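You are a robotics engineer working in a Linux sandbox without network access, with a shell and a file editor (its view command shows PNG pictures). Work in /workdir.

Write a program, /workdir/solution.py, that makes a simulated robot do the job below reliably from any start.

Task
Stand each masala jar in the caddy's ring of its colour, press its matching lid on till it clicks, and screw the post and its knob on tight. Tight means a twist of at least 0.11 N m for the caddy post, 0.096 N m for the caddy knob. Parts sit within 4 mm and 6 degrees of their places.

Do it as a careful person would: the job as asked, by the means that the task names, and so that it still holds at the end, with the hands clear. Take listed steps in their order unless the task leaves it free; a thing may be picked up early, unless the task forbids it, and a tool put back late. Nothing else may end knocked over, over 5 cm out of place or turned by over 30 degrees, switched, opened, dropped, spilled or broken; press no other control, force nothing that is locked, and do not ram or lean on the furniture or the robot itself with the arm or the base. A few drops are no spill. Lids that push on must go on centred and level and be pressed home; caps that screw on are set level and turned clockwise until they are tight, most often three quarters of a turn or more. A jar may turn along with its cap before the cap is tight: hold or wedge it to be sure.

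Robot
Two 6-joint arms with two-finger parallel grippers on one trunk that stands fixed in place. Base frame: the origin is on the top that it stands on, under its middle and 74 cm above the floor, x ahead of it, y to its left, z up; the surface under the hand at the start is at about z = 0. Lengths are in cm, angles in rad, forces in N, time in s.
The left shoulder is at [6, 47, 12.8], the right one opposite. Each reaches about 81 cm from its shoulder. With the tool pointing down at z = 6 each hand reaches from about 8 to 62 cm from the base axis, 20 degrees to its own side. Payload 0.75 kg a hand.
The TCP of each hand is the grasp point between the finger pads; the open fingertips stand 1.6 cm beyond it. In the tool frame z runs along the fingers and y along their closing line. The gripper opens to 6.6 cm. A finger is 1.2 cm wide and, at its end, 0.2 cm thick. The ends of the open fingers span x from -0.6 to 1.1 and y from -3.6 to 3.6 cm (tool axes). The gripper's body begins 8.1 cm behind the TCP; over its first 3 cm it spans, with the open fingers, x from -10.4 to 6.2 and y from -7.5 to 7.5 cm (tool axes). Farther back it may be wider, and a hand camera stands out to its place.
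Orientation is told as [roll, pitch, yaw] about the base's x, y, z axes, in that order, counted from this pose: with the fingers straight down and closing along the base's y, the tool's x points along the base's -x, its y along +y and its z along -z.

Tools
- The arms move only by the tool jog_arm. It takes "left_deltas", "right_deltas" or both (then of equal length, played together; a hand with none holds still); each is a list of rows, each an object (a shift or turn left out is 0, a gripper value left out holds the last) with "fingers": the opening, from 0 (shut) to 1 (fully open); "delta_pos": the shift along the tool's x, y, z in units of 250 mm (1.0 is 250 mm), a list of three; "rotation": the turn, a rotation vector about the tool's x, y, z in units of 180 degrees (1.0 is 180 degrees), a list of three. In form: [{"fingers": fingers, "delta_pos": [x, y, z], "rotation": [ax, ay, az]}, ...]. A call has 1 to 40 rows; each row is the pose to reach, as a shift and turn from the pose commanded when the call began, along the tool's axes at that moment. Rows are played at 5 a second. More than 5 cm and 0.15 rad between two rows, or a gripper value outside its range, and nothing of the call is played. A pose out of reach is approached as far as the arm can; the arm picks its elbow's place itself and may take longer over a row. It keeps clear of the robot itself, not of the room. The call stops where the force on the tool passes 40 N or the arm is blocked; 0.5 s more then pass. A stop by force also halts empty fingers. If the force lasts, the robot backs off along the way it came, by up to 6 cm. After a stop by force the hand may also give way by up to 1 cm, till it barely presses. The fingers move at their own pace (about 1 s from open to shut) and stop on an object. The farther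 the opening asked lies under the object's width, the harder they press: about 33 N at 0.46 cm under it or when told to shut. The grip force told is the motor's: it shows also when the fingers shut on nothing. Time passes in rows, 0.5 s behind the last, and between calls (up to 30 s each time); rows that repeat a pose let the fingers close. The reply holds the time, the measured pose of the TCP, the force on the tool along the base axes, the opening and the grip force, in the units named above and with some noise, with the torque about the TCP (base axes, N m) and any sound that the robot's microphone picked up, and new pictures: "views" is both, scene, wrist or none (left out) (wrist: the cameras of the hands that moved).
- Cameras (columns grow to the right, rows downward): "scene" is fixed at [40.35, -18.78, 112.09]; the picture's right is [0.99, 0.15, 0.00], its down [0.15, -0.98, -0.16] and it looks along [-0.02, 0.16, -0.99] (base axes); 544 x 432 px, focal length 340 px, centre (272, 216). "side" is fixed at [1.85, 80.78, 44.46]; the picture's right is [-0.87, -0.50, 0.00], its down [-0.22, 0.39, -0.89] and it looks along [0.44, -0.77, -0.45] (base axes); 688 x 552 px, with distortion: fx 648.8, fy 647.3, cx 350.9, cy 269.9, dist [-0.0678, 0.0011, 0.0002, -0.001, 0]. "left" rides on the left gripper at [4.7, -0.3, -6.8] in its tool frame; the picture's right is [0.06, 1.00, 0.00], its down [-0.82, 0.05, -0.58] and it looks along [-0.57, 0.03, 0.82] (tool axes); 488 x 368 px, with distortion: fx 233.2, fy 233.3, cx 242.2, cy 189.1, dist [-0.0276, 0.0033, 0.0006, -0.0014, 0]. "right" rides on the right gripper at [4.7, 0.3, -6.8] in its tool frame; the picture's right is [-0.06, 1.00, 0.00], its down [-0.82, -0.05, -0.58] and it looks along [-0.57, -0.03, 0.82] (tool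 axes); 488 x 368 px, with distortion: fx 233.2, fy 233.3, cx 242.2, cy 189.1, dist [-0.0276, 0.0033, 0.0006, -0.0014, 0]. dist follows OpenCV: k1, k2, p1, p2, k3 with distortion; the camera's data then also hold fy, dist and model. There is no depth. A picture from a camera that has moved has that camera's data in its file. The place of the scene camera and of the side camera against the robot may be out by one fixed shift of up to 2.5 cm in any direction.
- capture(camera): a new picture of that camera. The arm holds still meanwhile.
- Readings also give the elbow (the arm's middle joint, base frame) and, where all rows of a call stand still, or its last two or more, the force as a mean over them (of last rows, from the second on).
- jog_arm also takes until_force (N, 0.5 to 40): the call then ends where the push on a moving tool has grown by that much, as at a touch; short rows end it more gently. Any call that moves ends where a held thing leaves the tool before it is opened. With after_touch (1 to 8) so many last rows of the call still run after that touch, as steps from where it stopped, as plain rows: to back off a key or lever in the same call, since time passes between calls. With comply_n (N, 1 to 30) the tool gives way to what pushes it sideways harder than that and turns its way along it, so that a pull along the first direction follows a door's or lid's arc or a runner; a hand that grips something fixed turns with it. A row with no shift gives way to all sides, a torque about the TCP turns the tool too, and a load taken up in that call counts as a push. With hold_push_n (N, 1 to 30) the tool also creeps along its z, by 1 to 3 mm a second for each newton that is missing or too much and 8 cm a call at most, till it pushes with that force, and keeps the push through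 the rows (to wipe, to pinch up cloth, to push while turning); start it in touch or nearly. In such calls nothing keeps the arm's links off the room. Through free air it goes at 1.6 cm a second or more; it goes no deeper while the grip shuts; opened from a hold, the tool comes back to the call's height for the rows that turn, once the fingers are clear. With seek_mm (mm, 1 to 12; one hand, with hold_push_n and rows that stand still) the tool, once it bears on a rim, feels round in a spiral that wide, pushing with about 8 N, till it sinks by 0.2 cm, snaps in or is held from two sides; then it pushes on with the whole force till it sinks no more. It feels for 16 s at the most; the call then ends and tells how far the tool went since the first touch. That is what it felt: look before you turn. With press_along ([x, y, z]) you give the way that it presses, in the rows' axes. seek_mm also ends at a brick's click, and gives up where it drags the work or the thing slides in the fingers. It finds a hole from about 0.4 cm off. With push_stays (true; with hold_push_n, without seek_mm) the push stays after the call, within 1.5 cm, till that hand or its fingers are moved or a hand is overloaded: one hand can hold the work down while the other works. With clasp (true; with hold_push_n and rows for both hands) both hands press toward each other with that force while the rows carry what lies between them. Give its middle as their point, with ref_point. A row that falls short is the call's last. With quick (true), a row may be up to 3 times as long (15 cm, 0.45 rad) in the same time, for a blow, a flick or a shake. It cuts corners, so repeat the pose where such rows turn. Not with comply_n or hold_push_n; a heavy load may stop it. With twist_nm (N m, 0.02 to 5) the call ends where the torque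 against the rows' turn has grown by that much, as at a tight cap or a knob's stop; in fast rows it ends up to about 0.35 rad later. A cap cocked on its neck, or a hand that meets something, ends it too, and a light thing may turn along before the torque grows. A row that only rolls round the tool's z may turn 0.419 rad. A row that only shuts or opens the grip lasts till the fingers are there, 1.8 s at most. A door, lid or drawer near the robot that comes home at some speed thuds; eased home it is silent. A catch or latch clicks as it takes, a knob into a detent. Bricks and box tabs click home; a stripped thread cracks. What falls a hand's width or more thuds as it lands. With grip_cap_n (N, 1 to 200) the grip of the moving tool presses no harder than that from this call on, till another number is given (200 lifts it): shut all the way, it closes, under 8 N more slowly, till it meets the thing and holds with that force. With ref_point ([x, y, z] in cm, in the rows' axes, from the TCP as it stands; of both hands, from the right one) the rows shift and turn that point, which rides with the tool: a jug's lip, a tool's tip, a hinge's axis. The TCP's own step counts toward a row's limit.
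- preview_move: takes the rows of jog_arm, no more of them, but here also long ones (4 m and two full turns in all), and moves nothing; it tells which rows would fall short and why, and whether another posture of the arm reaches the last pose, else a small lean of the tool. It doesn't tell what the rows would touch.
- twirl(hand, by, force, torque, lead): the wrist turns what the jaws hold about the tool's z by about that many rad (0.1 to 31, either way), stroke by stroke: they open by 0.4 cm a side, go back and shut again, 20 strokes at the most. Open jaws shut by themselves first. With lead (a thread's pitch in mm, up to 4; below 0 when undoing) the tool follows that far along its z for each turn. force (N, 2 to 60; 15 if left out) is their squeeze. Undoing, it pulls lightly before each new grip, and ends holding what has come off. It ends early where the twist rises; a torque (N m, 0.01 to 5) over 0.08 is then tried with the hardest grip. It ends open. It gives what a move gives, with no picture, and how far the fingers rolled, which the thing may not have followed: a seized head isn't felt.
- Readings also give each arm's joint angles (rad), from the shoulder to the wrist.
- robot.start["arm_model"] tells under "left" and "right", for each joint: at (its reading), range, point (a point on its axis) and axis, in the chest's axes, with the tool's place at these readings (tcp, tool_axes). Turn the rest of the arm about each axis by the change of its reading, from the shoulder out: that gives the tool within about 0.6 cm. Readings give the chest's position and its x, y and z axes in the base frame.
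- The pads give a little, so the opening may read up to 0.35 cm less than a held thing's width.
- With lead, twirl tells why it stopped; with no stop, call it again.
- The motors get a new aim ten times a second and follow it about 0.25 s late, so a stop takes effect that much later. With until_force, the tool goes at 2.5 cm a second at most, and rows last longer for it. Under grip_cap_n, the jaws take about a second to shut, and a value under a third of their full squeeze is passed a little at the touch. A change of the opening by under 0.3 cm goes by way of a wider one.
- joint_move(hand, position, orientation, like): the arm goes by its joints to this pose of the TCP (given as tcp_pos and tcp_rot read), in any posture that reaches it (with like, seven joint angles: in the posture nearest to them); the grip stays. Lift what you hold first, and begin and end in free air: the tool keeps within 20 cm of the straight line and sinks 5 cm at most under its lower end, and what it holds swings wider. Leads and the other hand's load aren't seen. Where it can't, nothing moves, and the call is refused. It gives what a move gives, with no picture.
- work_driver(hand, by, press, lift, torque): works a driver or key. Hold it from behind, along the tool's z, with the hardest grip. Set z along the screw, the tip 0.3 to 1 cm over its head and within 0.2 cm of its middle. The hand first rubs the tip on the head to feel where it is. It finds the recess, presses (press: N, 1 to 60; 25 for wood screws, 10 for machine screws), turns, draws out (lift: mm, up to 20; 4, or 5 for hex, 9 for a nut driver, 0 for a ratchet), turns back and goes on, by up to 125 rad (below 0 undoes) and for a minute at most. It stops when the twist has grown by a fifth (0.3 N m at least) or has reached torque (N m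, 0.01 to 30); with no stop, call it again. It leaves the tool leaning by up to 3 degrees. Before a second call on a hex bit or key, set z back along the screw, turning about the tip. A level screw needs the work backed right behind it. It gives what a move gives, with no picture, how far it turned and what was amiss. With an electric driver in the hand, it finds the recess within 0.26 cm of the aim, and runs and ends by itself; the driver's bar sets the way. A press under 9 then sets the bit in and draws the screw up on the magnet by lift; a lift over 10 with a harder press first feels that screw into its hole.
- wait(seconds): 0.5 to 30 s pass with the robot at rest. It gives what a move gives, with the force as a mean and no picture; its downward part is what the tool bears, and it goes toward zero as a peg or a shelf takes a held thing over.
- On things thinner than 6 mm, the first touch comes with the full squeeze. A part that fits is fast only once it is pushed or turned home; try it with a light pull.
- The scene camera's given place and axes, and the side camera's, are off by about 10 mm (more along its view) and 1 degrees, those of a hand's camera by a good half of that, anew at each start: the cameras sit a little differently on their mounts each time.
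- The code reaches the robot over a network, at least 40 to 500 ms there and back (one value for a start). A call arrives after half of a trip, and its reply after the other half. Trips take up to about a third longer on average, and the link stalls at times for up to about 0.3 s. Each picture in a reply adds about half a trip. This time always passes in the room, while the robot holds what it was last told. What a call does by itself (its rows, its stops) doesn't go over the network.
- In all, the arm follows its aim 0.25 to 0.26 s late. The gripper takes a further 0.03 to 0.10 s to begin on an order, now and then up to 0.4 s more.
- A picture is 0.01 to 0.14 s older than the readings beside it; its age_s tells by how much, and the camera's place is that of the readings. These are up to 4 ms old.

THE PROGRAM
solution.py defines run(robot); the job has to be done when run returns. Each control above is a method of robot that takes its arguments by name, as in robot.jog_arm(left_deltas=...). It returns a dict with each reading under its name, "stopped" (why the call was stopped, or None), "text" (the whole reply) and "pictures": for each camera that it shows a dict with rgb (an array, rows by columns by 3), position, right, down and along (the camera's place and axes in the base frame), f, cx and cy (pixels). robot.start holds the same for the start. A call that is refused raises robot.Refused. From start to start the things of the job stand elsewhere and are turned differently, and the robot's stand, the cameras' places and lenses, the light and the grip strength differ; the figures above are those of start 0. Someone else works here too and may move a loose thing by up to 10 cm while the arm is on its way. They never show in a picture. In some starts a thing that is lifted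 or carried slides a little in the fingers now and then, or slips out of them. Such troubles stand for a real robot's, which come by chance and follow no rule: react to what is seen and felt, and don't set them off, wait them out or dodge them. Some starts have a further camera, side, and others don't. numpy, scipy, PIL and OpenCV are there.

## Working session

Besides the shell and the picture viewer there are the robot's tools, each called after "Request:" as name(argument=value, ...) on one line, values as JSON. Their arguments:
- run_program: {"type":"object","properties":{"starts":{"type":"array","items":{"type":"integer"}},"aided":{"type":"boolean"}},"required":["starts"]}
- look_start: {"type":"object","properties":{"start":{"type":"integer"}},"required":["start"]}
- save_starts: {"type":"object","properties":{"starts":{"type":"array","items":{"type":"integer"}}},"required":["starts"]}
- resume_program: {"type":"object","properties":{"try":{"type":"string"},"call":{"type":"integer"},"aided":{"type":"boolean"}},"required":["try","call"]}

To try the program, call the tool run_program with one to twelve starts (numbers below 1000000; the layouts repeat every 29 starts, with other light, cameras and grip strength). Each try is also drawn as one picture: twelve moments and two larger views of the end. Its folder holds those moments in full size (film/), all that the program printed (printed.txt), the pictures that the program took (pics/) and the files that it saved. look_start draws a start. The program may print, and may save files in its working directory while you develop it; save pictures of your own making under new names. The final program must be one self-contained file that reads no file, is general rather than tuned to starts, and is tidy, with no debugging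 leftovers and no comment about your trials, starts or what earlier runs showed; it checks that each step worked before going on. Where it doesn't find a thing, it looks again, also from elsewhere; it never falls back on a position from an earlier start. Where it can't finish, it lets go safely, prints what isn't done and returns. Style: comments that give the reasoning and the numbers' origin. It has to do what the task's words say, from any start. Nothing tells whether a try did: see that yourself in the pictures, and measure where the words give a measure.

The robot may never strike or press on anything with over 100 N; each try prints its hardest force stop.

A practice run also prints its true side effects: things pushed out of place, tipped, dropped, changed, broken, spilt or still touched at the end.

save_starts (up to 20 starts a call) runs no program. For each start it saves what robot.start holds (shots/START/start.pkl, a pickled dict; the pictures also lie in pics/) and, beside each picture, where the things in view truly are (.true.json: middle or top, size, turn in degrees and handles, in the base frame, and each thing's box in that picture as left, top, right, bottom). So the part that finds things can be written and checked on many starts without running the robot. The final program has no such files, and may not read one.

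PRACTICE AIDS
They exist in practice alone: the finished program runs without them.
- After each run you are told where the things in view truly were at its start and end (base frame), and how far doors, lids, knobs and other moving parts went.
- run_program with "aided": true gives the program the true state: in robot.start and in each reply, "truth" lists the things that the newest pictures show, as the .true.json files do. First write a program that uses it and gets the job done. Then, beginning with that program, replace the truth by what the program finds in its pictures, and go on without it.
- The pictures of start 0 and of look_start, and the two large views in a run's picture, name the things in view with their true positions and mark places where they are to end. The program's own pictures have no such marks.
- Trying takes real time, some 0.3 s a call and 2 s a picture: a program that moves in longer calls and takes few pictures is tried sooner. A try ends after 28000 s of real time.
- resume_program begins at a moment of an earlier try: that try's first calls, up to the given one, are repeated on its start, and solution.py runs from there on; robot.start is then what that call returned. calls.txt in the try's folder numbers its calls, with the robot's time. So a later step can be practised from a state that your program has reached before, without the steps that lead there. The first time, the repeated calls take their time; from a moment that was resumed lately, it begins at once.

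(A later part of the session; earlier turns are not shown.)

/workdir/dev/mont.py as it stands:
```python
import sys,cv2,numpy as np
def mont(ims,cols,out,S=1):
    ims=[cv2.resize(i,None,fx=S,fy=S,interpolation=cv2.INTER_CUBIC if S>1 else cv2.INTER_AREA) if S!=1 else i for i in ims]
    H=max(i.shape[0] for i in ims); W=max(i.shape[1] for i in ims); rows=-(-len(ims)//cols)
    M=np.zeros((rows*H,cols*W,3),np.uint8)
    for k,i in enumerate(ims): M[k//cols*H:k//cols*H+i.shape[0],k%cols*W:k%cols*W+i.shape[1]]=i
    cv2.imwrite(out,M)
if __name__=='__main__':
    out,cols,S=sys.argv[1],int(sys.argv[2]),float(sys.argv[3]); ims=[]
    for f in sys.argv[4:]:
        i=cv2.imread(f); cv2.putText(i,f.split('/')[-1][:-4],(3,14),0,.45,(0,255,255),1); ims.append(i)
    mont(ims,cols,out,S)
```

View /tmp/m.png

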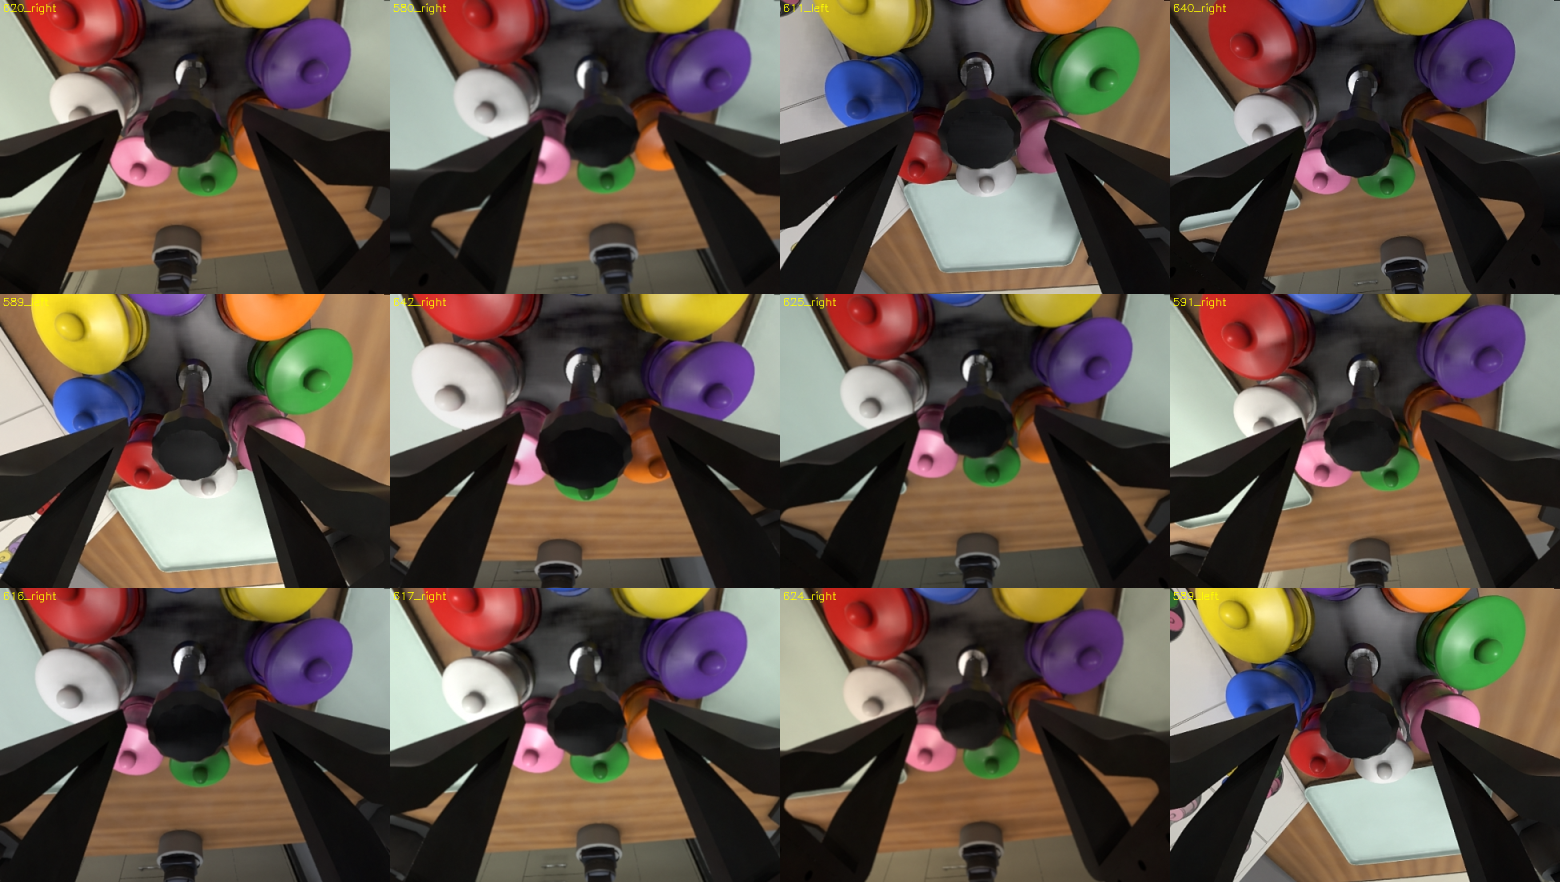

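View /tmp/ends.png

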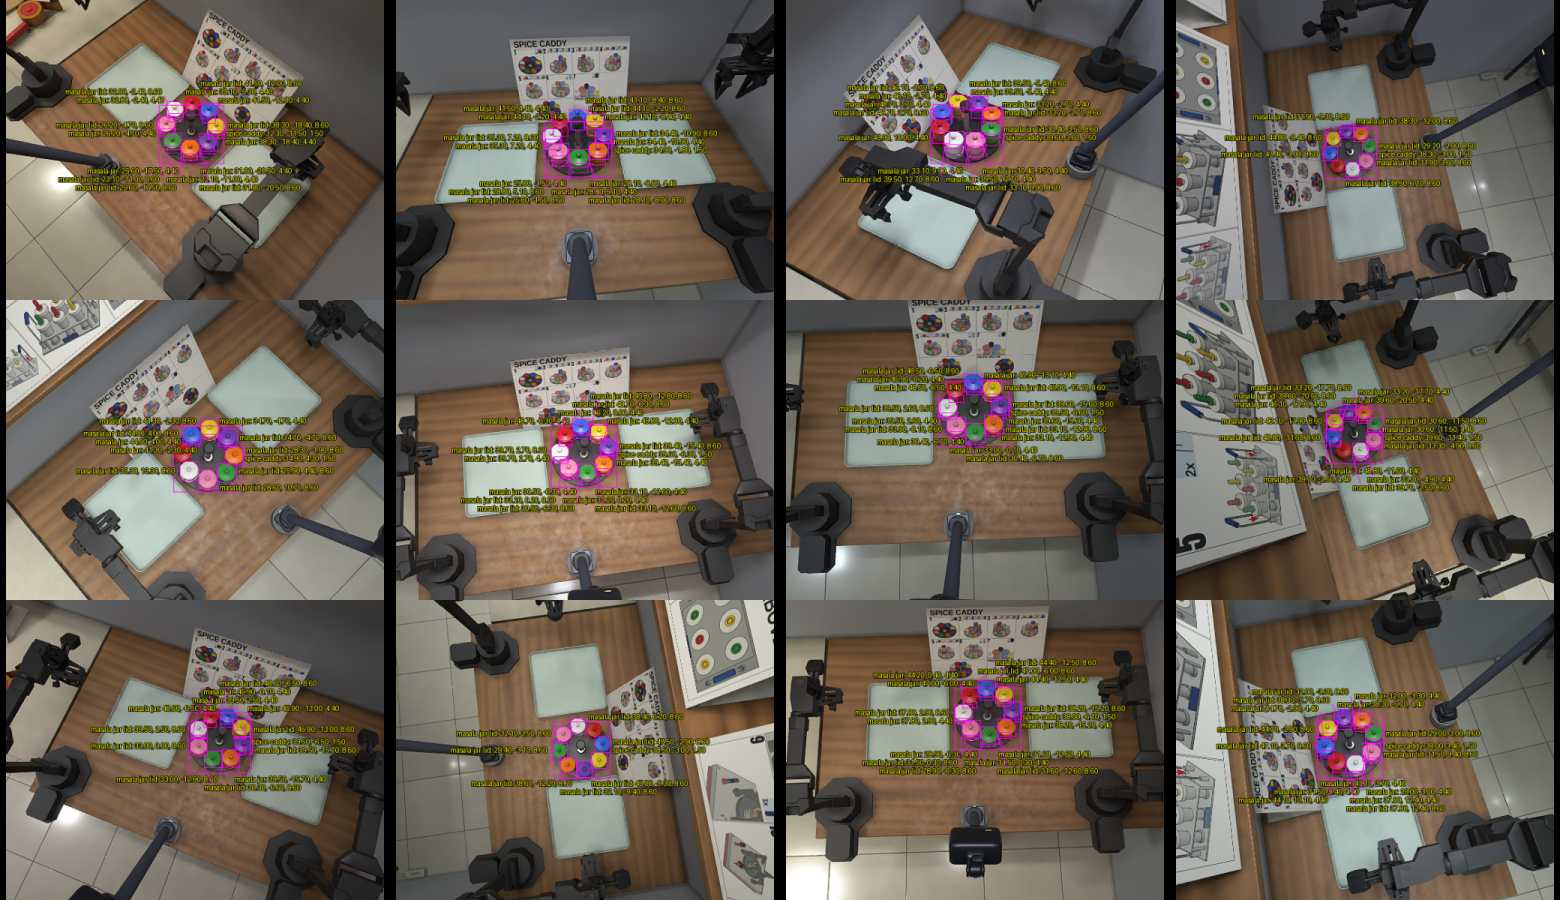

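Request:
run_program(starts=[1068,1069,1070,1071,1072,1073,1074,1075,1076,1077,1078,1079])

```text
start 1068: the program ran to its end; ended at 1219 s after 552 calls; force stops 0; side effects: none; picture: runs/066_start1068/film.png
truly, at the start (base frame, cm): spice caddy middle [38.2, -6.7, 1.5], turned -91.0 degrees; masala jar middle [19.0, -13.0, 3.2], turned -47.0 degrees; masala jar middle [47.4, 17.1, 3.6], turned 55.0 degrees; masala jar middle [37.1, 24.0, 3.6], turned -10.0 degrees; masala jar middle [46.9, -37.0, 3.6], turned 30.0 degrees; masala jar middle [48.8, 43.1, 3.2], turned 142.0 degrees; masala jar middle [38.7, -58.4, 3.2], turned -66.0 degrees; masala jar middle [37.1, 14.5, 3.6], turned 150.0 degrees; masala jar middle [17.7, -37.0, 3.2], turned -37.0 degrees; masala jar lid middle [27.3, 34.8, 1.9], turned 113.0 degrees; masala jar lid middle [36.1, -45.2, 1.9], turned 82.0 degrees; masala jar lid middle [27.3, -46.5, 1.9], turned -90.0 degrees; masala jar lid middle [58.3, 24.8, 1.5], turned -78.0 degrees; masala jar lid middle [64.1, -50.2, 1.5], turned 179.0 degrees; masala jar lid middle [6.9, 27.5, 1.5], turned 151.0 degrees; masala jar lid middle [31.7, -31.2, 1.9], turned -53.0 degrees
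truly, at the end (base frame, cm): spice caddy middle [38.2, -6.7, 1.5], turned -91.0 degrees; masala jar middle [47.3, -6.8, 4.4], turned -43.0 degrees; masala jar middle [44.5, -13.3, 4.4], turned -19.0 degrees; masala jar middle [38.2, -15.8, 4.4], turned -80.0 degrees; masala jar middle [31.6, -13.0, 4.4], turned 138.0 degrees; masala jar middle [29.0, -6.6, 4.4], turned 61.0 degrees; masala jar middle [31.9, 0.0, 4.4], turned 5.0 degrees; masala jar middle [38.4, 2.3, 4.4], turned 141.0 degrees; masala jar middle [44.7, -0.3, 4.4], turned 105.0 degrees; masala jar lid middle [47.3, -6.8, 8.6], turned 14.0 degrees; masala jar lid middle [44.5, -13.3, 8.6], turned 118.0 degrees; masala jar lid middle [38.2, -15.8, 8.6], turned -46.0 degrees; masala jar lid middle [31.6, -13.0, 8.6], turned 176.0 degrees; masala jar lid middle [29.0, -6.6, 8.6], turned -68.0 degrees; masala jar lid middle [31.9, 0.0, 8.6], turned 176.0 degrees; masala jar lid middle [38.4, 2.3, 8.6], turned -28.0 degrees
Done: jars, lids, post and knob are in place.

start 1069: the program ran to its end; ended at 1044 s after 536 calls; force stops 0; side effects: none; picture: runs/066_start1069/film.png
truly, at the start (base frame, cm): spice caddy middle [38.8, 3.0, 1.5], turned -92.0 degrees; masala jar middle [37.1, -17.5, 3.6], turned -90.0 degrees; masala jar middle [37.2, 25.8, 3.6], turned -59.0 degrees; masala jar middle [36.1, 34.5, 3.6], turned -8.0 degrees; masala jar middle [46.9, -27.0, 3.6], turned 30.0 degrees; masala jar middle [27.0, 34.1, 3.6], turned 80.0 degrees; masala jar middle [41.9, -37.7, 3.6], turned -90.0 degrees; masala jar middle [48.6, 34.0, 3.6], turned 0.0 degrees; masala jar middle [46.9, -17.5, 3.6], turned -170.0 degrees; masala jar lid middle [23.0, 52.7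, 1.5], turned -116.0 degrees; masala jar lid middle [50.7, -45.5, 1.5], turned 178.0 degrees; masala jar lid middle [7.8, -32.2, 1.5], turned -166.0 degrees; masala jar lid middle [40.2, 45.4, 1.9], turned 19.0 degrees; masala jar lid middle [33.1, -27.5, 1.9], turned -13.0 degrees; masala jar lid middle [26.1, 43.7, 1.9], turned -88.0 degrees; masala jar lid middle [16.4, -6.4, 1.5], turned -6.0 degrees
truly, at the end (base frame, cm): spice caddy middle [38.9, 3.1, 1.5], turned -91.0 degrees; masala jar middle [48.0, 3.0, 4.4], turned -82.0 degrees; masala jar middle [45.3, -3.3, 4.4], turned -129.0 degrees; masala jar middle [38.7, -6.1, 4.4], turned -14.0 degrees; masala jar middle [32.5, -3.3, 4.4], turned 17.0 degrees; masala jar middle [29.7, 3.1, 4.4], turned 51.0 degrees; masala jar middle [32.6, 9.6, 4.4], turned -37.0 degrees; masala jar middle [39.0, 12.1, 4.4], turned -30.0 degrees; masala jar middle [45.2, 9.5, 4.4], turned -95.0 degrees; masala jar lid middle [48.0, 3.0, 8.6], turned -102.0 degrees; masala jar lid middle [45.3, -3.3, 8.6], turned -131.0 degrees; masala jar lid middle [38.7, -6.1, 8.6], turned 81.0 degrees; masala jar lid middle [32.5, -3.3, 8.6], turned -29.0 degrees; masala jar lid middle [29.7, 3.1, 8.6], turned 22.0 degrees; masala jar lid middle [32.6, 9.6, 8.6], turned -128.0 degrees; masala jar lid middle [39.0, 12.1, 8.6], turned 27.0 degrees
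Done: jars, lids, post and knob are in place.

start 1070: the program ran to its end; ended at 1113 s after 550 calls; force stops 0; side effects: none; picture: runs/066_start1070/film.png
truly, at the start (base frame, cm): spice caddy middle [39.6, -6.5, 1.5], turned -90.0 degrees; masala jar middle [37.1, -27.5, 3.6], turned -90.0 degrees; masala jar middle [46.9, 14.5, 3.6], turned -50.0 degrees; masala jar middle [25.5, 36.1, 3.6], turned 173.0 degrees; masala jar middle [55.7, -34.0, 3.2], turned -120.0 degrees; masala jar middle [48.8, 28.0, 3.6], turned 49.0 degrees; masala jar middle [25.2, -46.1, 3.6], turned -178.0 degrees; masala jar middle [37.1, 14.5, 3.6], turned 150.0 degrees; masala jar middle [46.9, -27.5, 3.6], turned -170.0 degrees; masala jar lid middle [27.3, 24.0, 1.9], turned -90.0 degrees; masala jar lid middle [27.3, -37.0, 1.9], turned -90.0 degrees; masala jar lid middle [24.4, -58.9, 1.5], turned -57.0 degrees; masala jar lid middle [37.9, 28.1, 1.9], turned 109.0 degrees; masala jar lid middle [43.1, -37.0, 1.9], turned 136.0 degrees; masala jar lid middle [15.4, 21.0, 1.5], turned -96.0 degrees; masala jar lid middle [13.2, -9.8, 1.5], turned 102.0 degrees
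truly, at the end (base frame, cm): spice caddy middle [39.6, -6.6, 1.5], turned -90.0 degrees; masala jar middle [48.6, -6.4, 4.4], turned -47.0 degrees; masala jar middle [46.0, -13.0, 4.4], turned -118.0 degrees; masala jar middle [39.7, -15.6, 4.4], turned 104.0 degrees; masala jar middle [33.3, -12.9, 4.4], turned -72.0 degrees; masala jar middle [30.4, -6.7, 4.4], turned -14.0 degrees; masala jar middle [33.2, -0.1, 4.4], turned -132.0 degrees; masala jar middle [39.6, 2.5, 4.4], turned 143.0 degrees; masala jar middle [46.0, -0.2, 4.4], turned -145.0 degrees; masala jar lid middle [48.6, -6.4, 8.6], turned -144.0 degrees; masala jar lid middle [46.0, -13.0, 8.6], turned -74.0 degrees; masala jar lid middle [39.7, -15.6, 8.6], turned 10.0 degrees; masala jar lid middle [33.3, -12.9, 8.6], turned 38.0 degrees; masala jar lid middle [30.4, -6.7, 8.6], turned 173.0 degrees; masala jar lid middle [33.2, -0.1, 8.6], turned -88.0 degrees; masala jar lid middle [39.6, 2.5, 8.6], turned 131.0 degrees
Trying again: the fingers shut to 0.01 cm, which is not the green lid's width.
Done: jars, lids, post and knob are in place.

start 1071: the program ran to its end; ended at 1044 s after 543 calls; force stops 0; side effects: none; picture: runs/066_start1071/film.png
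truly, at the start (base frame, cm): spice caddy middle [39.6, 3.5, 1.5], turned -90.0 degrees; masala jar middle [37.1, -17.5, 3.6], turned -90.0 degrees; masala jar middle [47.7, 52.8, 3.2], turned -126.0 degrees; masala jar middle [36.9, 35.1, 3.6], turned -9.0 degrees; masala jar middle [47.1, -28.3, 3.6], turned 163.0 degrees; masala jar middle [38.0, 43.6, 3.6], turned -56.0 degrees; masala jar middle [33.2, -38.6, 3.6], turned 70.0 degrees; masala jar middle [47.2, 36.8, 3.6], turned -124.0 degrees; masala jar middle [46.9, -17.5, 3.6], turned -170.0 degrees; masala jar lid middle [27.3, 34.0, 1.9], turned -90.0 degrees; masala jar lid middle [27.3, -27.0, 1.9], turned -90.0 degrees; masala jar lid middle [12.6, -29.6, 1.5], turned -110.0 degrees; masala jar lid middle [33.0, 54.9, 1.5], turned 21.0 degrees; masala jar lid middle [37.1, -27.0, 1.9], turned -90.0 degrees; masala jar lid middle [27.3, 43.5, 1.9], turned -90.0 degrees; masala jar lid middle [24.9, -18.5, 1.9], turned 9.0 degrees
truly, at the end (base frame, cm): spice caddy middle [39.2, 3.8, 1.5], turned -90.0 degrees; masala jar middle [48.3, 3.8, 4.4], turned -83.0 degrees; masala jar middle [45.7, -2.6, 4.4], turned 120.0 degrees; masala jar middle [39.2, -5.4, 4.4], turned -26.0 degrees; masala jar middle [32.9, -2.8, 4.4], turned 145.0 degrees; masala jar middle [30.2, 3.6, 4.4], turned -111.0 degrees; masala jar middle [32.8, 10.1, 4.4], turned 120.0 degrees; masala jar middle [39.3, 12.8, 4.4], turned -156.0 degrees; masala jar middle [45.8, 10.1, 4.4], turned -131.0 degrees; masala jar lid middle [48.3, 3.8, 8.6], turned -83.0 degrees; masala jar lid middle [45.7, -2.6, 8.6], turned -87.0 degrees; masala jar lid middle [39.2, -5.4, 8.6], turned 143.0 degrees; masala jar lid middle [32.9,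 -2.8, 8.6], turned -59.0 degrees; masala jar lid middle [30.2, 3.6, 8.6], turned -58.0 degrees; masala jar lid middle [32.8, 10.1, 8.6], turned -130.0 degrees; masala jar lid middle [39.3, 12.8, 8.6], turned 63.0 degrees
Done: jars, lids, post and knob are in place.

start 1072: the program ran to its end; ended at 1066 s after 538 calls; force stops 0; side effects: none; picture: runs/066_start1072/film.png
truly, at the start (base frame, cm): spice caddy middle [37.4, 4.0, 1.5], turned -90.0 degrees; masala jar middle [14.4, -8.6, 3.2], turned -138.0 degrees; masala jar middle [46.9, 24.5, 3.6], turned -50.0 degrees; masala jar middle [10.6, 28.8, 3.2], turned -85.0 degrees; masala jar middle [42.0, -50.9, 3.2], turned -79.0 degrees; masala jar middle [61.3, 37.7, 3.2], turned 31.0 degrees; masala jar middle [58.4, -29.6, 3.2], turned -142.0 degrees; masala jar middle [27.7, 34.6, 3.6], turned 178.0 degrees; masala jar middle [46.9, -17.5, 3.6], turned -170.0 degrees; masala jar lid middle [48.0, 34.8, 1.9], turned -177.0 degrees; masala jar lid middle [27.3, -27.0, 1.9], turned -90.0 degrees; masala jar lid middle [38.2, -38.2, 1.9], turned 107.0 degrees; masala jar lid middle [29.7, 43.5, 1.9], turned 159.0 degrees; masala jar lid middle [9.7, -27.0, 1.5], turned -130.0 degrees; masala jar lid middle [36.8, 34.1, 1.9], turned 106.0 degrees; masala jar lid middle [29.9, -18.5, 1.9], turned 14.0 degrees
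truly, at the end (base frame, cm): spice caddy middle [37.4, 4.1, 1.5], turned -90.0 degrees; masala jar middle [46.5, 4.3, 4.4], turned -104.0 degrees; masala jar middle [43.8, -2.4, 4.4], turned -113.0 degrees; masala jar middle [37.5, -4.9, 4.4], turned 179.0 degrees; masala jar middle [31.0, -2.2, 4.4], turned -130.0 degrees; masala jar middle [28.3, 4.0, 4.4], turned 9.0 degrees; masala jar middle [31.0, 10.5, 4.4], turned -95.0 degrees; masala jar middle [37.3, 13.2, 4.4], turned 163.0 degrees; masala jar middle [43.9, 10.6, 4.4], turned -91.0 degrees; masala jar lid middle [46.5, 4.3, 8.6], turned 154.0 degrees; masala jar lid middle [43.8, -2.4, 8.6], turned -83.0 degrees; masala jar lid middle [37.5, -4.9, 8.6], turned 146.0 degrees; masala jar lid middle [31.0, -2.2, 8.6], turned 106.0 degrees; masala jar lid middle [28.3, 4.0, 8.6], turned 115.0 degrees; masala jar lid middle [31.0, 10.5, 8.6], turned 73.0 degrees; masala jar lid middle [37.3, 13.2, 8.6], turned 74.0 degrees
Done: jars, lids, post and knob are in place.

start 1073: the program ran to its end; ended at 1088 s after 524 calls; force stops 0; side effects: none; picture: runs/066_start1073/film.png
truly, at the start (base frame, cm): spice caddy middle [38.1, 3.8, 1.5], turned -89.0 degrees; masala jar middle [37.1, -17.5, 3.6], turned -90.0 degrees; masala jar middle [46.9, 33.1, 3.6], turned -50.0 degrees; masala jar middle [17.2, 32.2, 3.2], turned -63.0 degrees; masala jar middle [63.5, -38.9, 3.2], turned 54.0 degrees; masala jar middle [65.6, 31.8, 3.2], turned -177.0 degrees; masala jar middle [48.5, -49.0, 3.2], turned 138.0 degrees; masala jar middle [28.9, 37.7, 3.6], turned -28.0 degrees; masala jar middle [44.9, -25.5, 3.6], turned 73.0 degrees; masala jar lid middle [17.0, 21.0,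 1.5], turned 1.0 degrees; masala jar lid middle [32.1, -36.3, 1.9], turned 77.0 degrees; masala jar lid middle [19.7, -45.5, 1.5], turned 85.0 degrees; masala jar lid middle [49.0, 45.1, 1.9], turned 18.0 degrees; masala jar lid middle [17.6, -27.6, 1.5], turned -98.0 degrees; masala jar lid middle [40.4, 45.7, 1.9], turned 92.0 degrees; masala jar lid middle [36.1, -25.6, 1.9], turned -10.0 degrees
truly, at the end (base frame, cm): spice caddy middle [38.1, 3.9, 1.5], turned -88.0 degrees; masala jar middle [47.3, 4.0, 4.4], turned -82.0 degrees; masala jar middle [44.8, -2.3, 4.4], turned -112.0 degrees; masala jar middle [38.4, -5.4, 4.4], turned -67.0 degrees; masala jar middle [32.0, -2.7, 4.4], turned 27.0 degrees; masala jar middle [29.1, 3.5, 4.4], turned -36.0 degrees; masala jar middle [31.5, 10.2, 4.4], turned -153.0 degrees; masala jar middle [37.8, 13.0, 4.4], turned -59.0 degrees; masala jar middle [44.3, 10.5, 4.4], turned 161.0 degrees; masala jar lid middle [47.3, 4.0, 8.6], turned 23.0 degrees; masala jar lid middle [44.8, -2.3, 8.6], turned 105.0 degrees; masala jar lid middle [38.4, -5.4, 8.6], turned 63.0 degrees; masala jar lid middle [32.0, -2.7, 8.6], turned -42.0 degrees; masala jar lid middle [29.1, 3.5, 8.6], turned 170.0 degrees; masala jar lid middle [31.5, 10.2, 8.6], turned 18.0 degrees; masala jar lid middle [37.8, 13.0, 8.6], turned 61.0 degrees
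Done: jars, lids, post and knob are in place.

start 1074: the program ran to its end; ended at 1239 s after 515 calls; force stops 0; side effects: none; picture: runs/066_start1074/film.png
truly, at the start (base frame, cm): spice caddy middle [33.2, -2.3, 1.5], turned -90.0 degrees; masala jar middle [30.8, -23.8, 3.6], turned -78.0 degrees; masala jar middle [42.9, 19.6, 3.6], turned -104.0 degrees; masala jar middle [38.1, 49.3, 3.2], turned 30.0 degrees; masala jar middle [53.4, -31.1, 3.2], turned 50.0 degrees; masala jar middle [41.5, 32.1, 3.6], turned 176.0 degrees; masala jar middle [33.5, -37.1, 3.6], turned 85.0 degrees; masala jar middle [24.4, 22.1, 3.6], turned -51.0 degrees; masala jar middle [41.9, -22.5, 3.6], turned -170.0 degrees; masala jar lid middle [13.1, 32.4, 1.5], turned -167.0 degrees; masala jar lid middle [22.3, -32.0, 1.9], turned -90.0 degrees; masala jar lid middle [8.1, -32.9, 1.5], turned 124.0 degrees; masala jar lid middle [31.5, 36.0, 1.9], turned 24.0 degrees; masala jar lid middle [42.4, -31.5, 1.9], turned 62.0 degrees; masala jar lid middle [22.4, 47.5, 1.5], turned 7.0 degrees; masala jar lid middle [22.3, -22.5, 1.9], turned -90.0 degrees
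truly, at the end (base frame, cm): spice caddy middle [33.3, -2.3, 1.5], turned -90.0 degrees; masala jar middle [42.4, -2.3, 4.4], turned -70.0 degrees; masala jar middle [39.7, -8.8, 4.4], turned 176.0 degrees; masala jar middle [33.2, -11.5, 4.4], turned -85.0 degrees; masala jar middle [26.7, -8.7, 4.4], turned 72.0 degrees; masala jar middle [24.0, -2.3, 4.4], turned 127.0 degrees; masala jar middle [26.9, 4.2, 4.4], turned 122.0 degrees; masala jar middle [33.2, 6.8, 4.4], turned -54.0 degrees; masala jar middle [39.7, 4.1, 4.4], turned -118.0 degrees; masala jar lid middle [42.4, -2.3, 8.6], turned -17.0 degrees; masala jar lid middle [39.7, -8.8, 8.6], turned -85.0 degrees; masala jar lid middle [33.2, -11.5, 8.6], turned 110.0 degrees; masala jar lid middle [26.7, -8.7, 8.6], turned -24.0 degrees; masala jar lid middle [24.0, -2.3, 8.6], turned 105.0 degrees; masala jar lid middle [26.9, 4.2, 8.6], turned -60.0 degrees; masala jar lid middle [33.2, 6.8, 8.6], turned -82.0 degrees
Done: jars, lids, post and knob are in place.

start 1075: the program ran to its end; ended at 1270 s after 556 calls; force stops 0; side effects: none; picture: runs/066_start1075/film.png
truly, at the start (base frame, cm): spice caddy middle [39.6, -6.5, 1.5], turned -90.0 degrees; masala jar middle [14.6, -20.1, 3.2], turned -104.0 degrees; masala jar middle [39.0, 17.3, 3.6], turned 126.0 degrees; masala jar middle [38.3, 31.9, 3.6], turned 75.0 degrees; masala jar middle [41.3, -37.5, 3.6], turned 57.0 degrees; masala jar middle [41.0, 47.5, 3.2], turned 117.0 degrees; masala jar middle [26.1, -60.7, 3.2], turned 83.0 degrees; masala jar middle [16.1, 25.9, 3.2], turned 73.0 degrees; masala jar middle [46.9, -25.5, 3.6], turned -170.0 degrees; masala jar lid middle [27.3, 24.0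, 1.9], turned -90.0 degrees; masala jar lid middle [38.7, -56.3, 1.5], turned -84.0 degrees; masala jar lid middle [27.9, -26.9, 1.9], turned 13.0 degrees; masala jar lid middle [25.2, 43.0, 1.5], turned -15.0 degrees; masala jar lid middle [30.8, -38.3, 1.9], turned -154.0 degrees; masala jar lid middle [27.3, 33.5, 1.9], turned -90.0 degrees; masala jar lid middle [38.3, -26.1, 1.9], turned 91.0 degrees
truly, at the end (base frame, cm): spice caddy middle [39.6, -6.6, 1.5], turned -90.0 degrees; masala jar middle [48.6, -6.6, 4.4], turned -102.0 degrees; masala jar middle [46.0, -13.1, 4.4], turned 53.0 degrees; masala jar middle [39.5, -15.5, 4.4], turned -13.0 degrees; masala jar middle [33.1, -13.0, 4.4], turned 165.0 degrees; masala jar middle [30.5, -6.6, 4.4], turned 25.0 degrees; masala jar middle [33.3, 0.0, 4.4], turned 65.0 degrees; masala jar middle [39.7, 2.4, 4.4], turned 84.0 degrees; masala jar middle [46.1, 0.0, 4.4], turned -136.0 degrees; masala jar lid middle [48.6, -6.6, 8.6], turned -151.0 degrees; masala jar lid middle [46.0, -13.1, 8.6], turned -31.0 degrees; masala jar lid middle [39.5, -15.5, 8.6], turned 11.0 degrees; masala jar lid middle [33.1, -13.0, 8.6], turned -102.0 degrees; masala jar lid middle [30.5, -6.6, 8.6], turned -119.0 degrees; masala jar lid middle [33.3, 0.0, 8.6], turned -118.0 degrees; masala jar lid middle [39.7, 2.4, 8.6], turned 114.0 degrees
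Done: jars, lids, post and knob are in place.

start 1076: the program ran to its end; ended at 1110 s after 523 calls; force stops 0; side effects: none; picture: runs/066_start1076/film.png
truly, at the start (base frame, cm): spice caddy middle [39.6, 3.5, 1.5], turned -90.0 degrees; masala jar middle [35.7, -35.3, 3.6], turned -23.0 degrees; masala jar middle [61.1, 32.6, 3.2], turned 30.0 degrees; masala jar middle [37.8, 27.7, 3.6], turned -43.0 degrees; masala jar middle [46.9, -27.0, 3.6], turned 30.0 degrees; masala jar middle [39.0, 56.5, 3.2], turned -95.0 degrees; masala jar middle [34.3, -46.4, 3.2], turned 155.0 degrees; masala jar middle [47.9, 39.2, 3.6], turned 1.0 degrees; masala jar middle [46.9, -17.5, 3.6], turned -170.0 degrees; masala jar lid middle [26.5, 55.0, 1.5], turned 129.0 degrees; masala jar lid middle [27.3, -27.0, 1.9], turned -90.0 degrees; masala jar lid middle [14.8, -21.2, 1.5], turned 32.0 degrees; masala jar lid middle [15.1, 33.2, 1.5], turned 36.0 degrees; masala jar lid middle [44.5, -36.6, 1.9], turned 2.0 degrees; masala jar lid middle [33.2, 43.1, 1.9], turned 170.0 degrees; masala jar lid middle [17.7, 8.1, 1.5], turned 30.0 degrees
truly, at the end (base frame, cm): spice caddy middle [39.4, 3.7, 1.5], turned -88.0 degrees; masala jar middle [48.4, 3.9, 4.4], turned 0.0 degrees; masala jar middle [46.0, -2.7, 4.4], turned -36.0 degrees; masala jar middle [39.7, -5.5, 4.4], turned -38.0 degrees; masala jar middle [33.2, -2.9, 4.4], turned 16.0 degrees; masala jar middle [30.2, 3.4, 4.4], turned -170.0 degrees; masala jar middle [32.7, 10.0, 4.4], turned -142.0 degrees; masala jar middle [39.3, 12.7, 4.4], turned -32.0 degrees; masala jar middle [45.7, 10.2, 4.4], turned -90.0 degrees; masala jar lid middle [48.4, 3.9, 8.6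], turned 64.0 degrees; masala jar lid middle [46.0, -2.7, 8.6], turned -84.0 degrees; masala jar lid middle [39.7, -5.5, 8.6], turned 15.0 degrees; masala jar lid middle [33.2, -2.9, 8.6], turned -91.0 degrees; masala jar lid middle [30.2, 3.4, 8.6], turned 52.0 degrees; masala jar lid middle [32.7, 10.0, 8.6], turned 126.0 degrees; masala jar lid middle [39.3, 12.7, 8.6], turned 61.0 degrees
Done: jars, lids, post and knob are in place.

start 1077: the program ran to its end; ended at 1294 s after 524 calls; force stops 0; side effects: none; picture: runs/066_start1077/film.png
truly, at the start (base frame, cm): spice caddy middle [38.1, 3.9, 1.5], turned -88.0 degrees; masala jar middle [31.2, -18.9, 3.6], turned -179.0 degrees; masala jar middle [44.5, 45.8, 3.6], turned -111.0 degrees; masala jar middle [32.2, 36.6, 3.6], turned -18.0 degrees; masala jar middle [44.5, -29.7, 3.6], turned 89.0 degrees; masala jar middle [32.1, 56.2, 3.2], turned -88.0 degrees; masala jar middle [44.6, -49.0, 3.2], turned -125.0 degrees; masala jar middle [30.9, 27.2, 3.6], turned 142.0 degrees; masala jar middle [42.1, -17.1, 3.6], turned -170.0 degrees; masala jar lid middle [21.5, 39.2, 1.9], turned -10.0 degrees; masala jar lid middle [23.7, -33.5, 1.9], turned -105.0 degrees; masala jar lid middle [13.3, -31.5, 1.5], turned 67.0 degrees; masala jar lid middle [33.6, 46.0, 1.9], turned -98.0 degrees; masala jar lid middle [32.3, -26.7, 1.9], turned -90.0 degrees; masala jar lid middle [23.9, 47.4, 1.9], turned -98.0 degrees; masala jar lid middle [22.5, -17.3, 1.9], turned -90.0 degrees
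truly, at the end (base frame, cm): spice caddy middle [38.0, 4.1, 1.5], turned -88.0 degrees; masala jar middle [47.1, 4.4, 4.4], turned 178.0 degrees; masala jar middle [44.6, -2.2, 4.4], turned 171.0 degrees; masala jar middle [38.2, -5.0, 4.4], turned -15.0 degrees; masala jar middle [31.8, -2.5, 4.4], turned 70.0 degrees; masala jar middle [28.8, 3.7, 4.4], turned -170.0 degrees; masala jar middle [31.5, 10.3, 4.4], turned -46.0 degrees; masala jar middle [37.8, 13.1, 4.4], turned 141.0 degrees; masala jar middle [44.3, 10.7, 4.4], turned -94.0 degrees; masala jar lid middle [47.1, 4.4, 8.6], turned -110.0 degrees; masala jar lid middle [44.6, -2.2, 8.6], turned -156.0 degrees; masala jar lid middle [38.2, -5.0, 8.6], turned -27.0 degrees; masala jar lid middle [31.8, -2.5, 8.6], turned -165.0 degrees; masala jar lid middle [28.8, 3.7, 8.6], turned -62.0 degrees; masala jar lid middle [31.5, 10.3, 8.6], turned 165.0 degrees; masala jar lid middle [37.8, 13.1, 8.6], turned -46.0 degrees
Done: jars, lids, post and knob are in place.

start 1078: the program ran to its end; ended at 1084 s after 563 calls; force stops 0; side effects: none; picture: runs/066_start1078/film.png
truly, at the start (base frame, cm): spice caddy middle [39.6, -1.5, 1.5], turned -90.0 degrees; masala jar middle [41.8, -55.5, 3.2], turned 155.0 degrees; masala jar middle [66.0, 29.4, 3.2], turned -35.0 degrees; masala jar middle [40.6, 35.7, 3.6], turned -81.0 degrees; masala jar middle [27.9, -51.4, 3.2], turned -161.0 degrees; masala jar middle [39.0, 49.0, 3.2], turned -73.0 degrees; masala jar middle [37.1, -41.5, 3.6], turned 110.0 degrees; masala jar middle [37.1, 19.5, 3.6], turned 150.0 degrees; masala jar middle [60.2, -31.7, 3.2], turned 63.0 degrees; masala jar lid middle [27.3,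 29.0, 1.9], turned -90.0 degrees; masala jar lid middle [27.3, -32.0, 1.9], turned -90.0 degrees; masala jar lid middle [27.3, -41.5, 1.9], turned -90.0 degrees; masala jar lid middle [47.0, 22.4, 1.9], turned 55.0 degrees; masala jar lid middle [44.3, -24.3, 1.9], turned -80.0 degrees; masala jar lid middle [26.6, 40.3, 1.9], turned 160.0 degrees; masala jar lid middle [18.0, -4.5, 1.5], turned -179.0 degrees
truly, at the end (base frame, cm): spice caddy middle [38.5, -3.4, 1.5], turned -92.0 degrees; masala jar middle [47.6, -3.5, 4.4], turned -122.0 degrees; masala jar middle [44.8, -10.0, 4.4], turned 178.0 degrees; masala jar middle [38.4, -12.4, 4.4], turned 167.0 degrees; masala jar middle [31.9, -9.5, 4.4], turned -27.0 degrees; masala jar middle [29.5, -3.1, 4.4], turned -142.0 degrees; masala jar middle [32.4, 3.3, 4.4], turned 163.0 degrees; masala jar middle [38.9, 5.7, 4.4], turned 137.0 degrees; masala jar middle [45.0, 2.9, 4.4], turned -176.0 degrees; masala jar lid middle [47.6, -3.5, 8.6], turned -97.0 degrees; masala jar lid middle [44.8, -10.0, 8.6], turned -83.0 degrees; masala jar lid middle [38.4, -12.4, 8.6], turned -61.0 degrees; masala jar lid middle [31.9, -9.5, 8.6], turned 20.0 degrees; masala jar lid middle [29.5, -3.1, 8.6], turned -48.0 degrees; masala jar lid middle [32.4, 3.3, 8.6], turned 120.0 degrees; masala jar lid middle [38.9, 5.7, 8.6], turned -158.0 degrees
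Done: jars, lids, post and knob are in place.

start 1079: the program ran to its end; ended at 1029 s after 528 calls; force stops 0; side effects: none; picture: runs/066_start1079/film.png
truly, at the start (base frame, cm): spice caddy middle [38.3, 3.8, 1.5], turned -92.0 degrees; masala jar middle [47.3, -32.7, 3.6], turned 17.0 degrees; masala jar middle [16.8, 13.1, 3.2], turned 76.0 degrees; masala jar middle [64.2, 45.7, 3.2], turned 49.0 degrees; masala jar middle [64.3, -24.0, 3.2], turned 175.0 degrees; masala jar middle [22.8, 52.2, 3.2], turned 23.0 degrees; masala jar middle [12.4, -27.3, 3.2], turned -119.0 degrees; masala jar middle [58.2, 31.2, 3.2], turned -75.0 degrees; masala jar middle [46.9, -17.5, 3.6], turned -170.0 degrees; masala jar lid middle [35.8, 27.2, 1.9], turned -25.0 degrees; masala jar lid middle [28.7, -33.4, 1.9], turned 157.0 degrees; masala jar lid middle [38.5, -49.7, 1.5], turned 75.0 degrees; masala jar lid middle [43.0, 43.8, 1.9], turned 128.0 degrees; masala jar lid middle [38.3, -32.3, 1.9], turned -5.0 degrees; masala jar lid middle [27.3, 43.5, 1.9], turned -90.0 degrees; masala jar lid middle [27.3, -17.5, 1.9], turned -90.0 degrees
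truly, at the end (base frame, cm): spice caddy middle [38.2, 3.8, 1.5], turned -93.0 degrees; masala jar middle [47.4, 3.5, 4.4], turned 49.0 degrees; masala jar middle [44.4, -3.0, 4.4], turned 45.0 degrees; masala jar middle [37.9, -5.4, 4.4], turned 22.0 degrees; masala jar middle [31.5, -2.4, 4.4], turned -76.0 degrees; masala jar middle [29.2, 4.1, 4.4], turned -58.0 degrees; masala jar middle [32.1, 10.5, 4.4], turned 135.0 degrees; masala jar middle [38.6, 12.9, 4.4], turned -37.0 degrees; masala jar middle [45.0, 10.0, 4.4], turned -93.0 degrees; masala jar lid middle [47.4, 3.5, 8.6], turned -41.0 degrees; masala jar lid middle [44.4, -3.0, 8.6], turned 175.0 degrees; masala jar lid middle [37.9, -5.4, 8.6], turned 72.0 degrees; masala jar lid middle [31.5, -2.4, 8.6], turned 74.0 degrees; masala jar lid middle [29.2, 4.1, 8.6], turned 32.0 degrees; masala jar lid middle [32.1, 10.5, 8.6], turned -134.0 degrees; masala jar lid middle [38.6, 12.9, 8.6], turned -39.0 degrees
Done: jars, lids, post and knob are in place.
```

```bash
cd /workdir; cmp solution.py tmp/sol_065.py && cmp solution.py runs/066_start1079/solution.py && echo same; grep -n -E "open\(|pickle|import |truth" solution.py; rm -f /tmp/m.png; files=""; for s in $(seq 1068 1079); do files="$files runs/066_start$s/pics/$(ls runs/066_start$s/pics | grep png | tail -1)"; done; python3 dev/mont.py /tmp/m.png 4 0.6 $files; python3 - <<'EOF'
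import cv2,numpy as np,glob
ims=[cv2.resize(cv2.imread(sorted(glob.glob('/workdir/runs/066_start%d/film/*.png'%s))[-1]),(330,262),interpolation=cv2.INTER_AREA) for s in range(1068,1080)]
cv2.imwrite('/tmp/ends.png',np.vstack([np.hstack(ims[i:i+4]) for i in (0,4,8)]))
EOF
```

```text
same
7:import contextlib
8:import copy
9:import functools
10:import itertools
11:import re
13:import cv2
14:import numpy as np
15:from scipy.optimize import least_squares, linear_sum_assignment
16:from scipy.spatial.transform import Rotation
```

View /tmp/m.png

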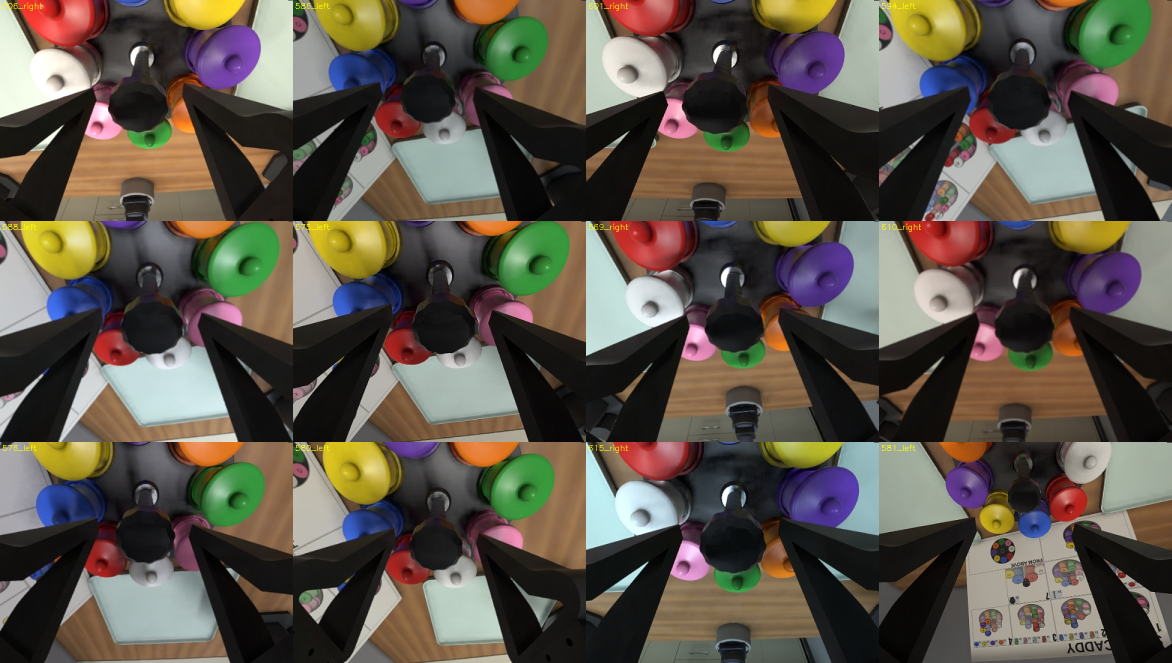

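View /tmp/ends.png

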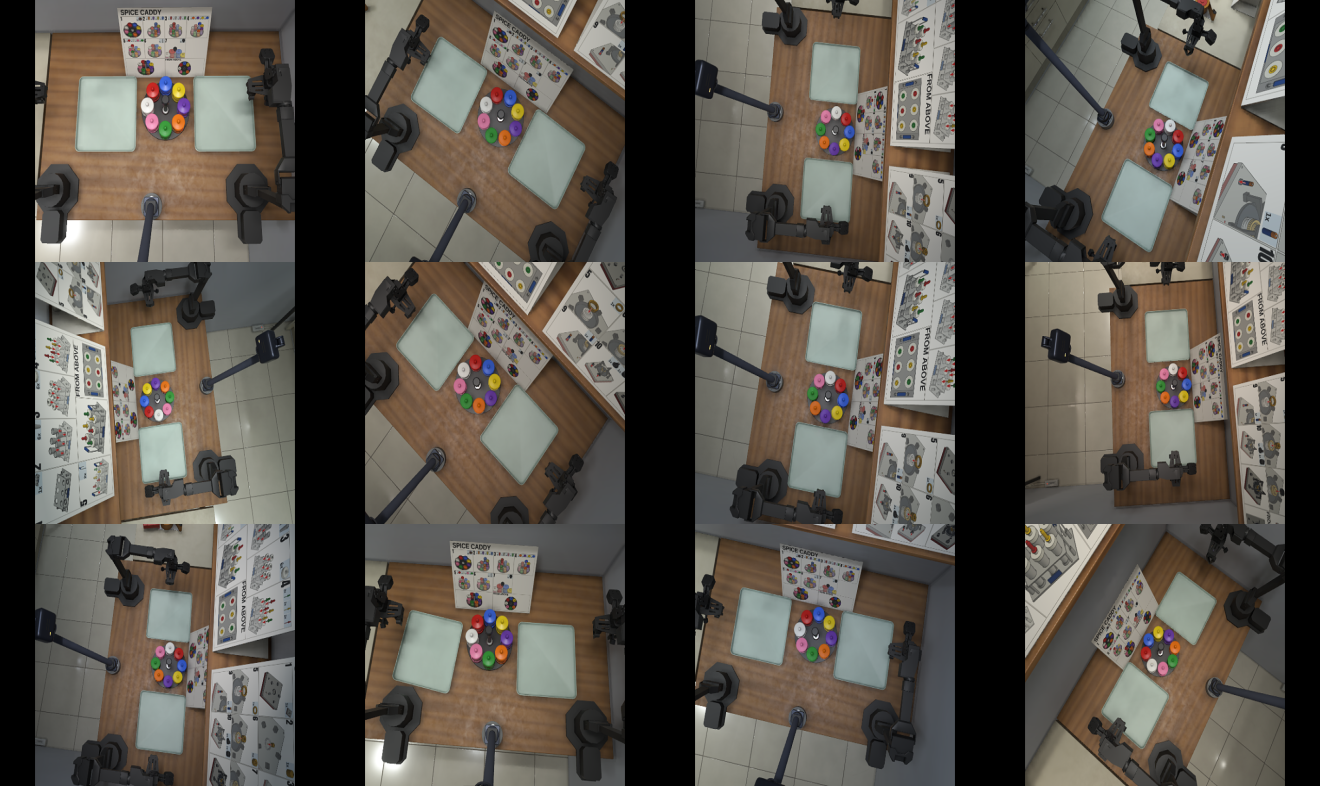

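```bash
cd /workdir && cmp solution.py tmp/sol_065.py && echo "identical to tested version" && python3 -m py_compile solution.py && echo compiles && wc -l solution.py && grep -nE "open\(|truth|pickle|np\.load|imread|imwrite|\.save\(" solution.py || true
```

```text
identical to tested version
compiles
1844 solution.py
```

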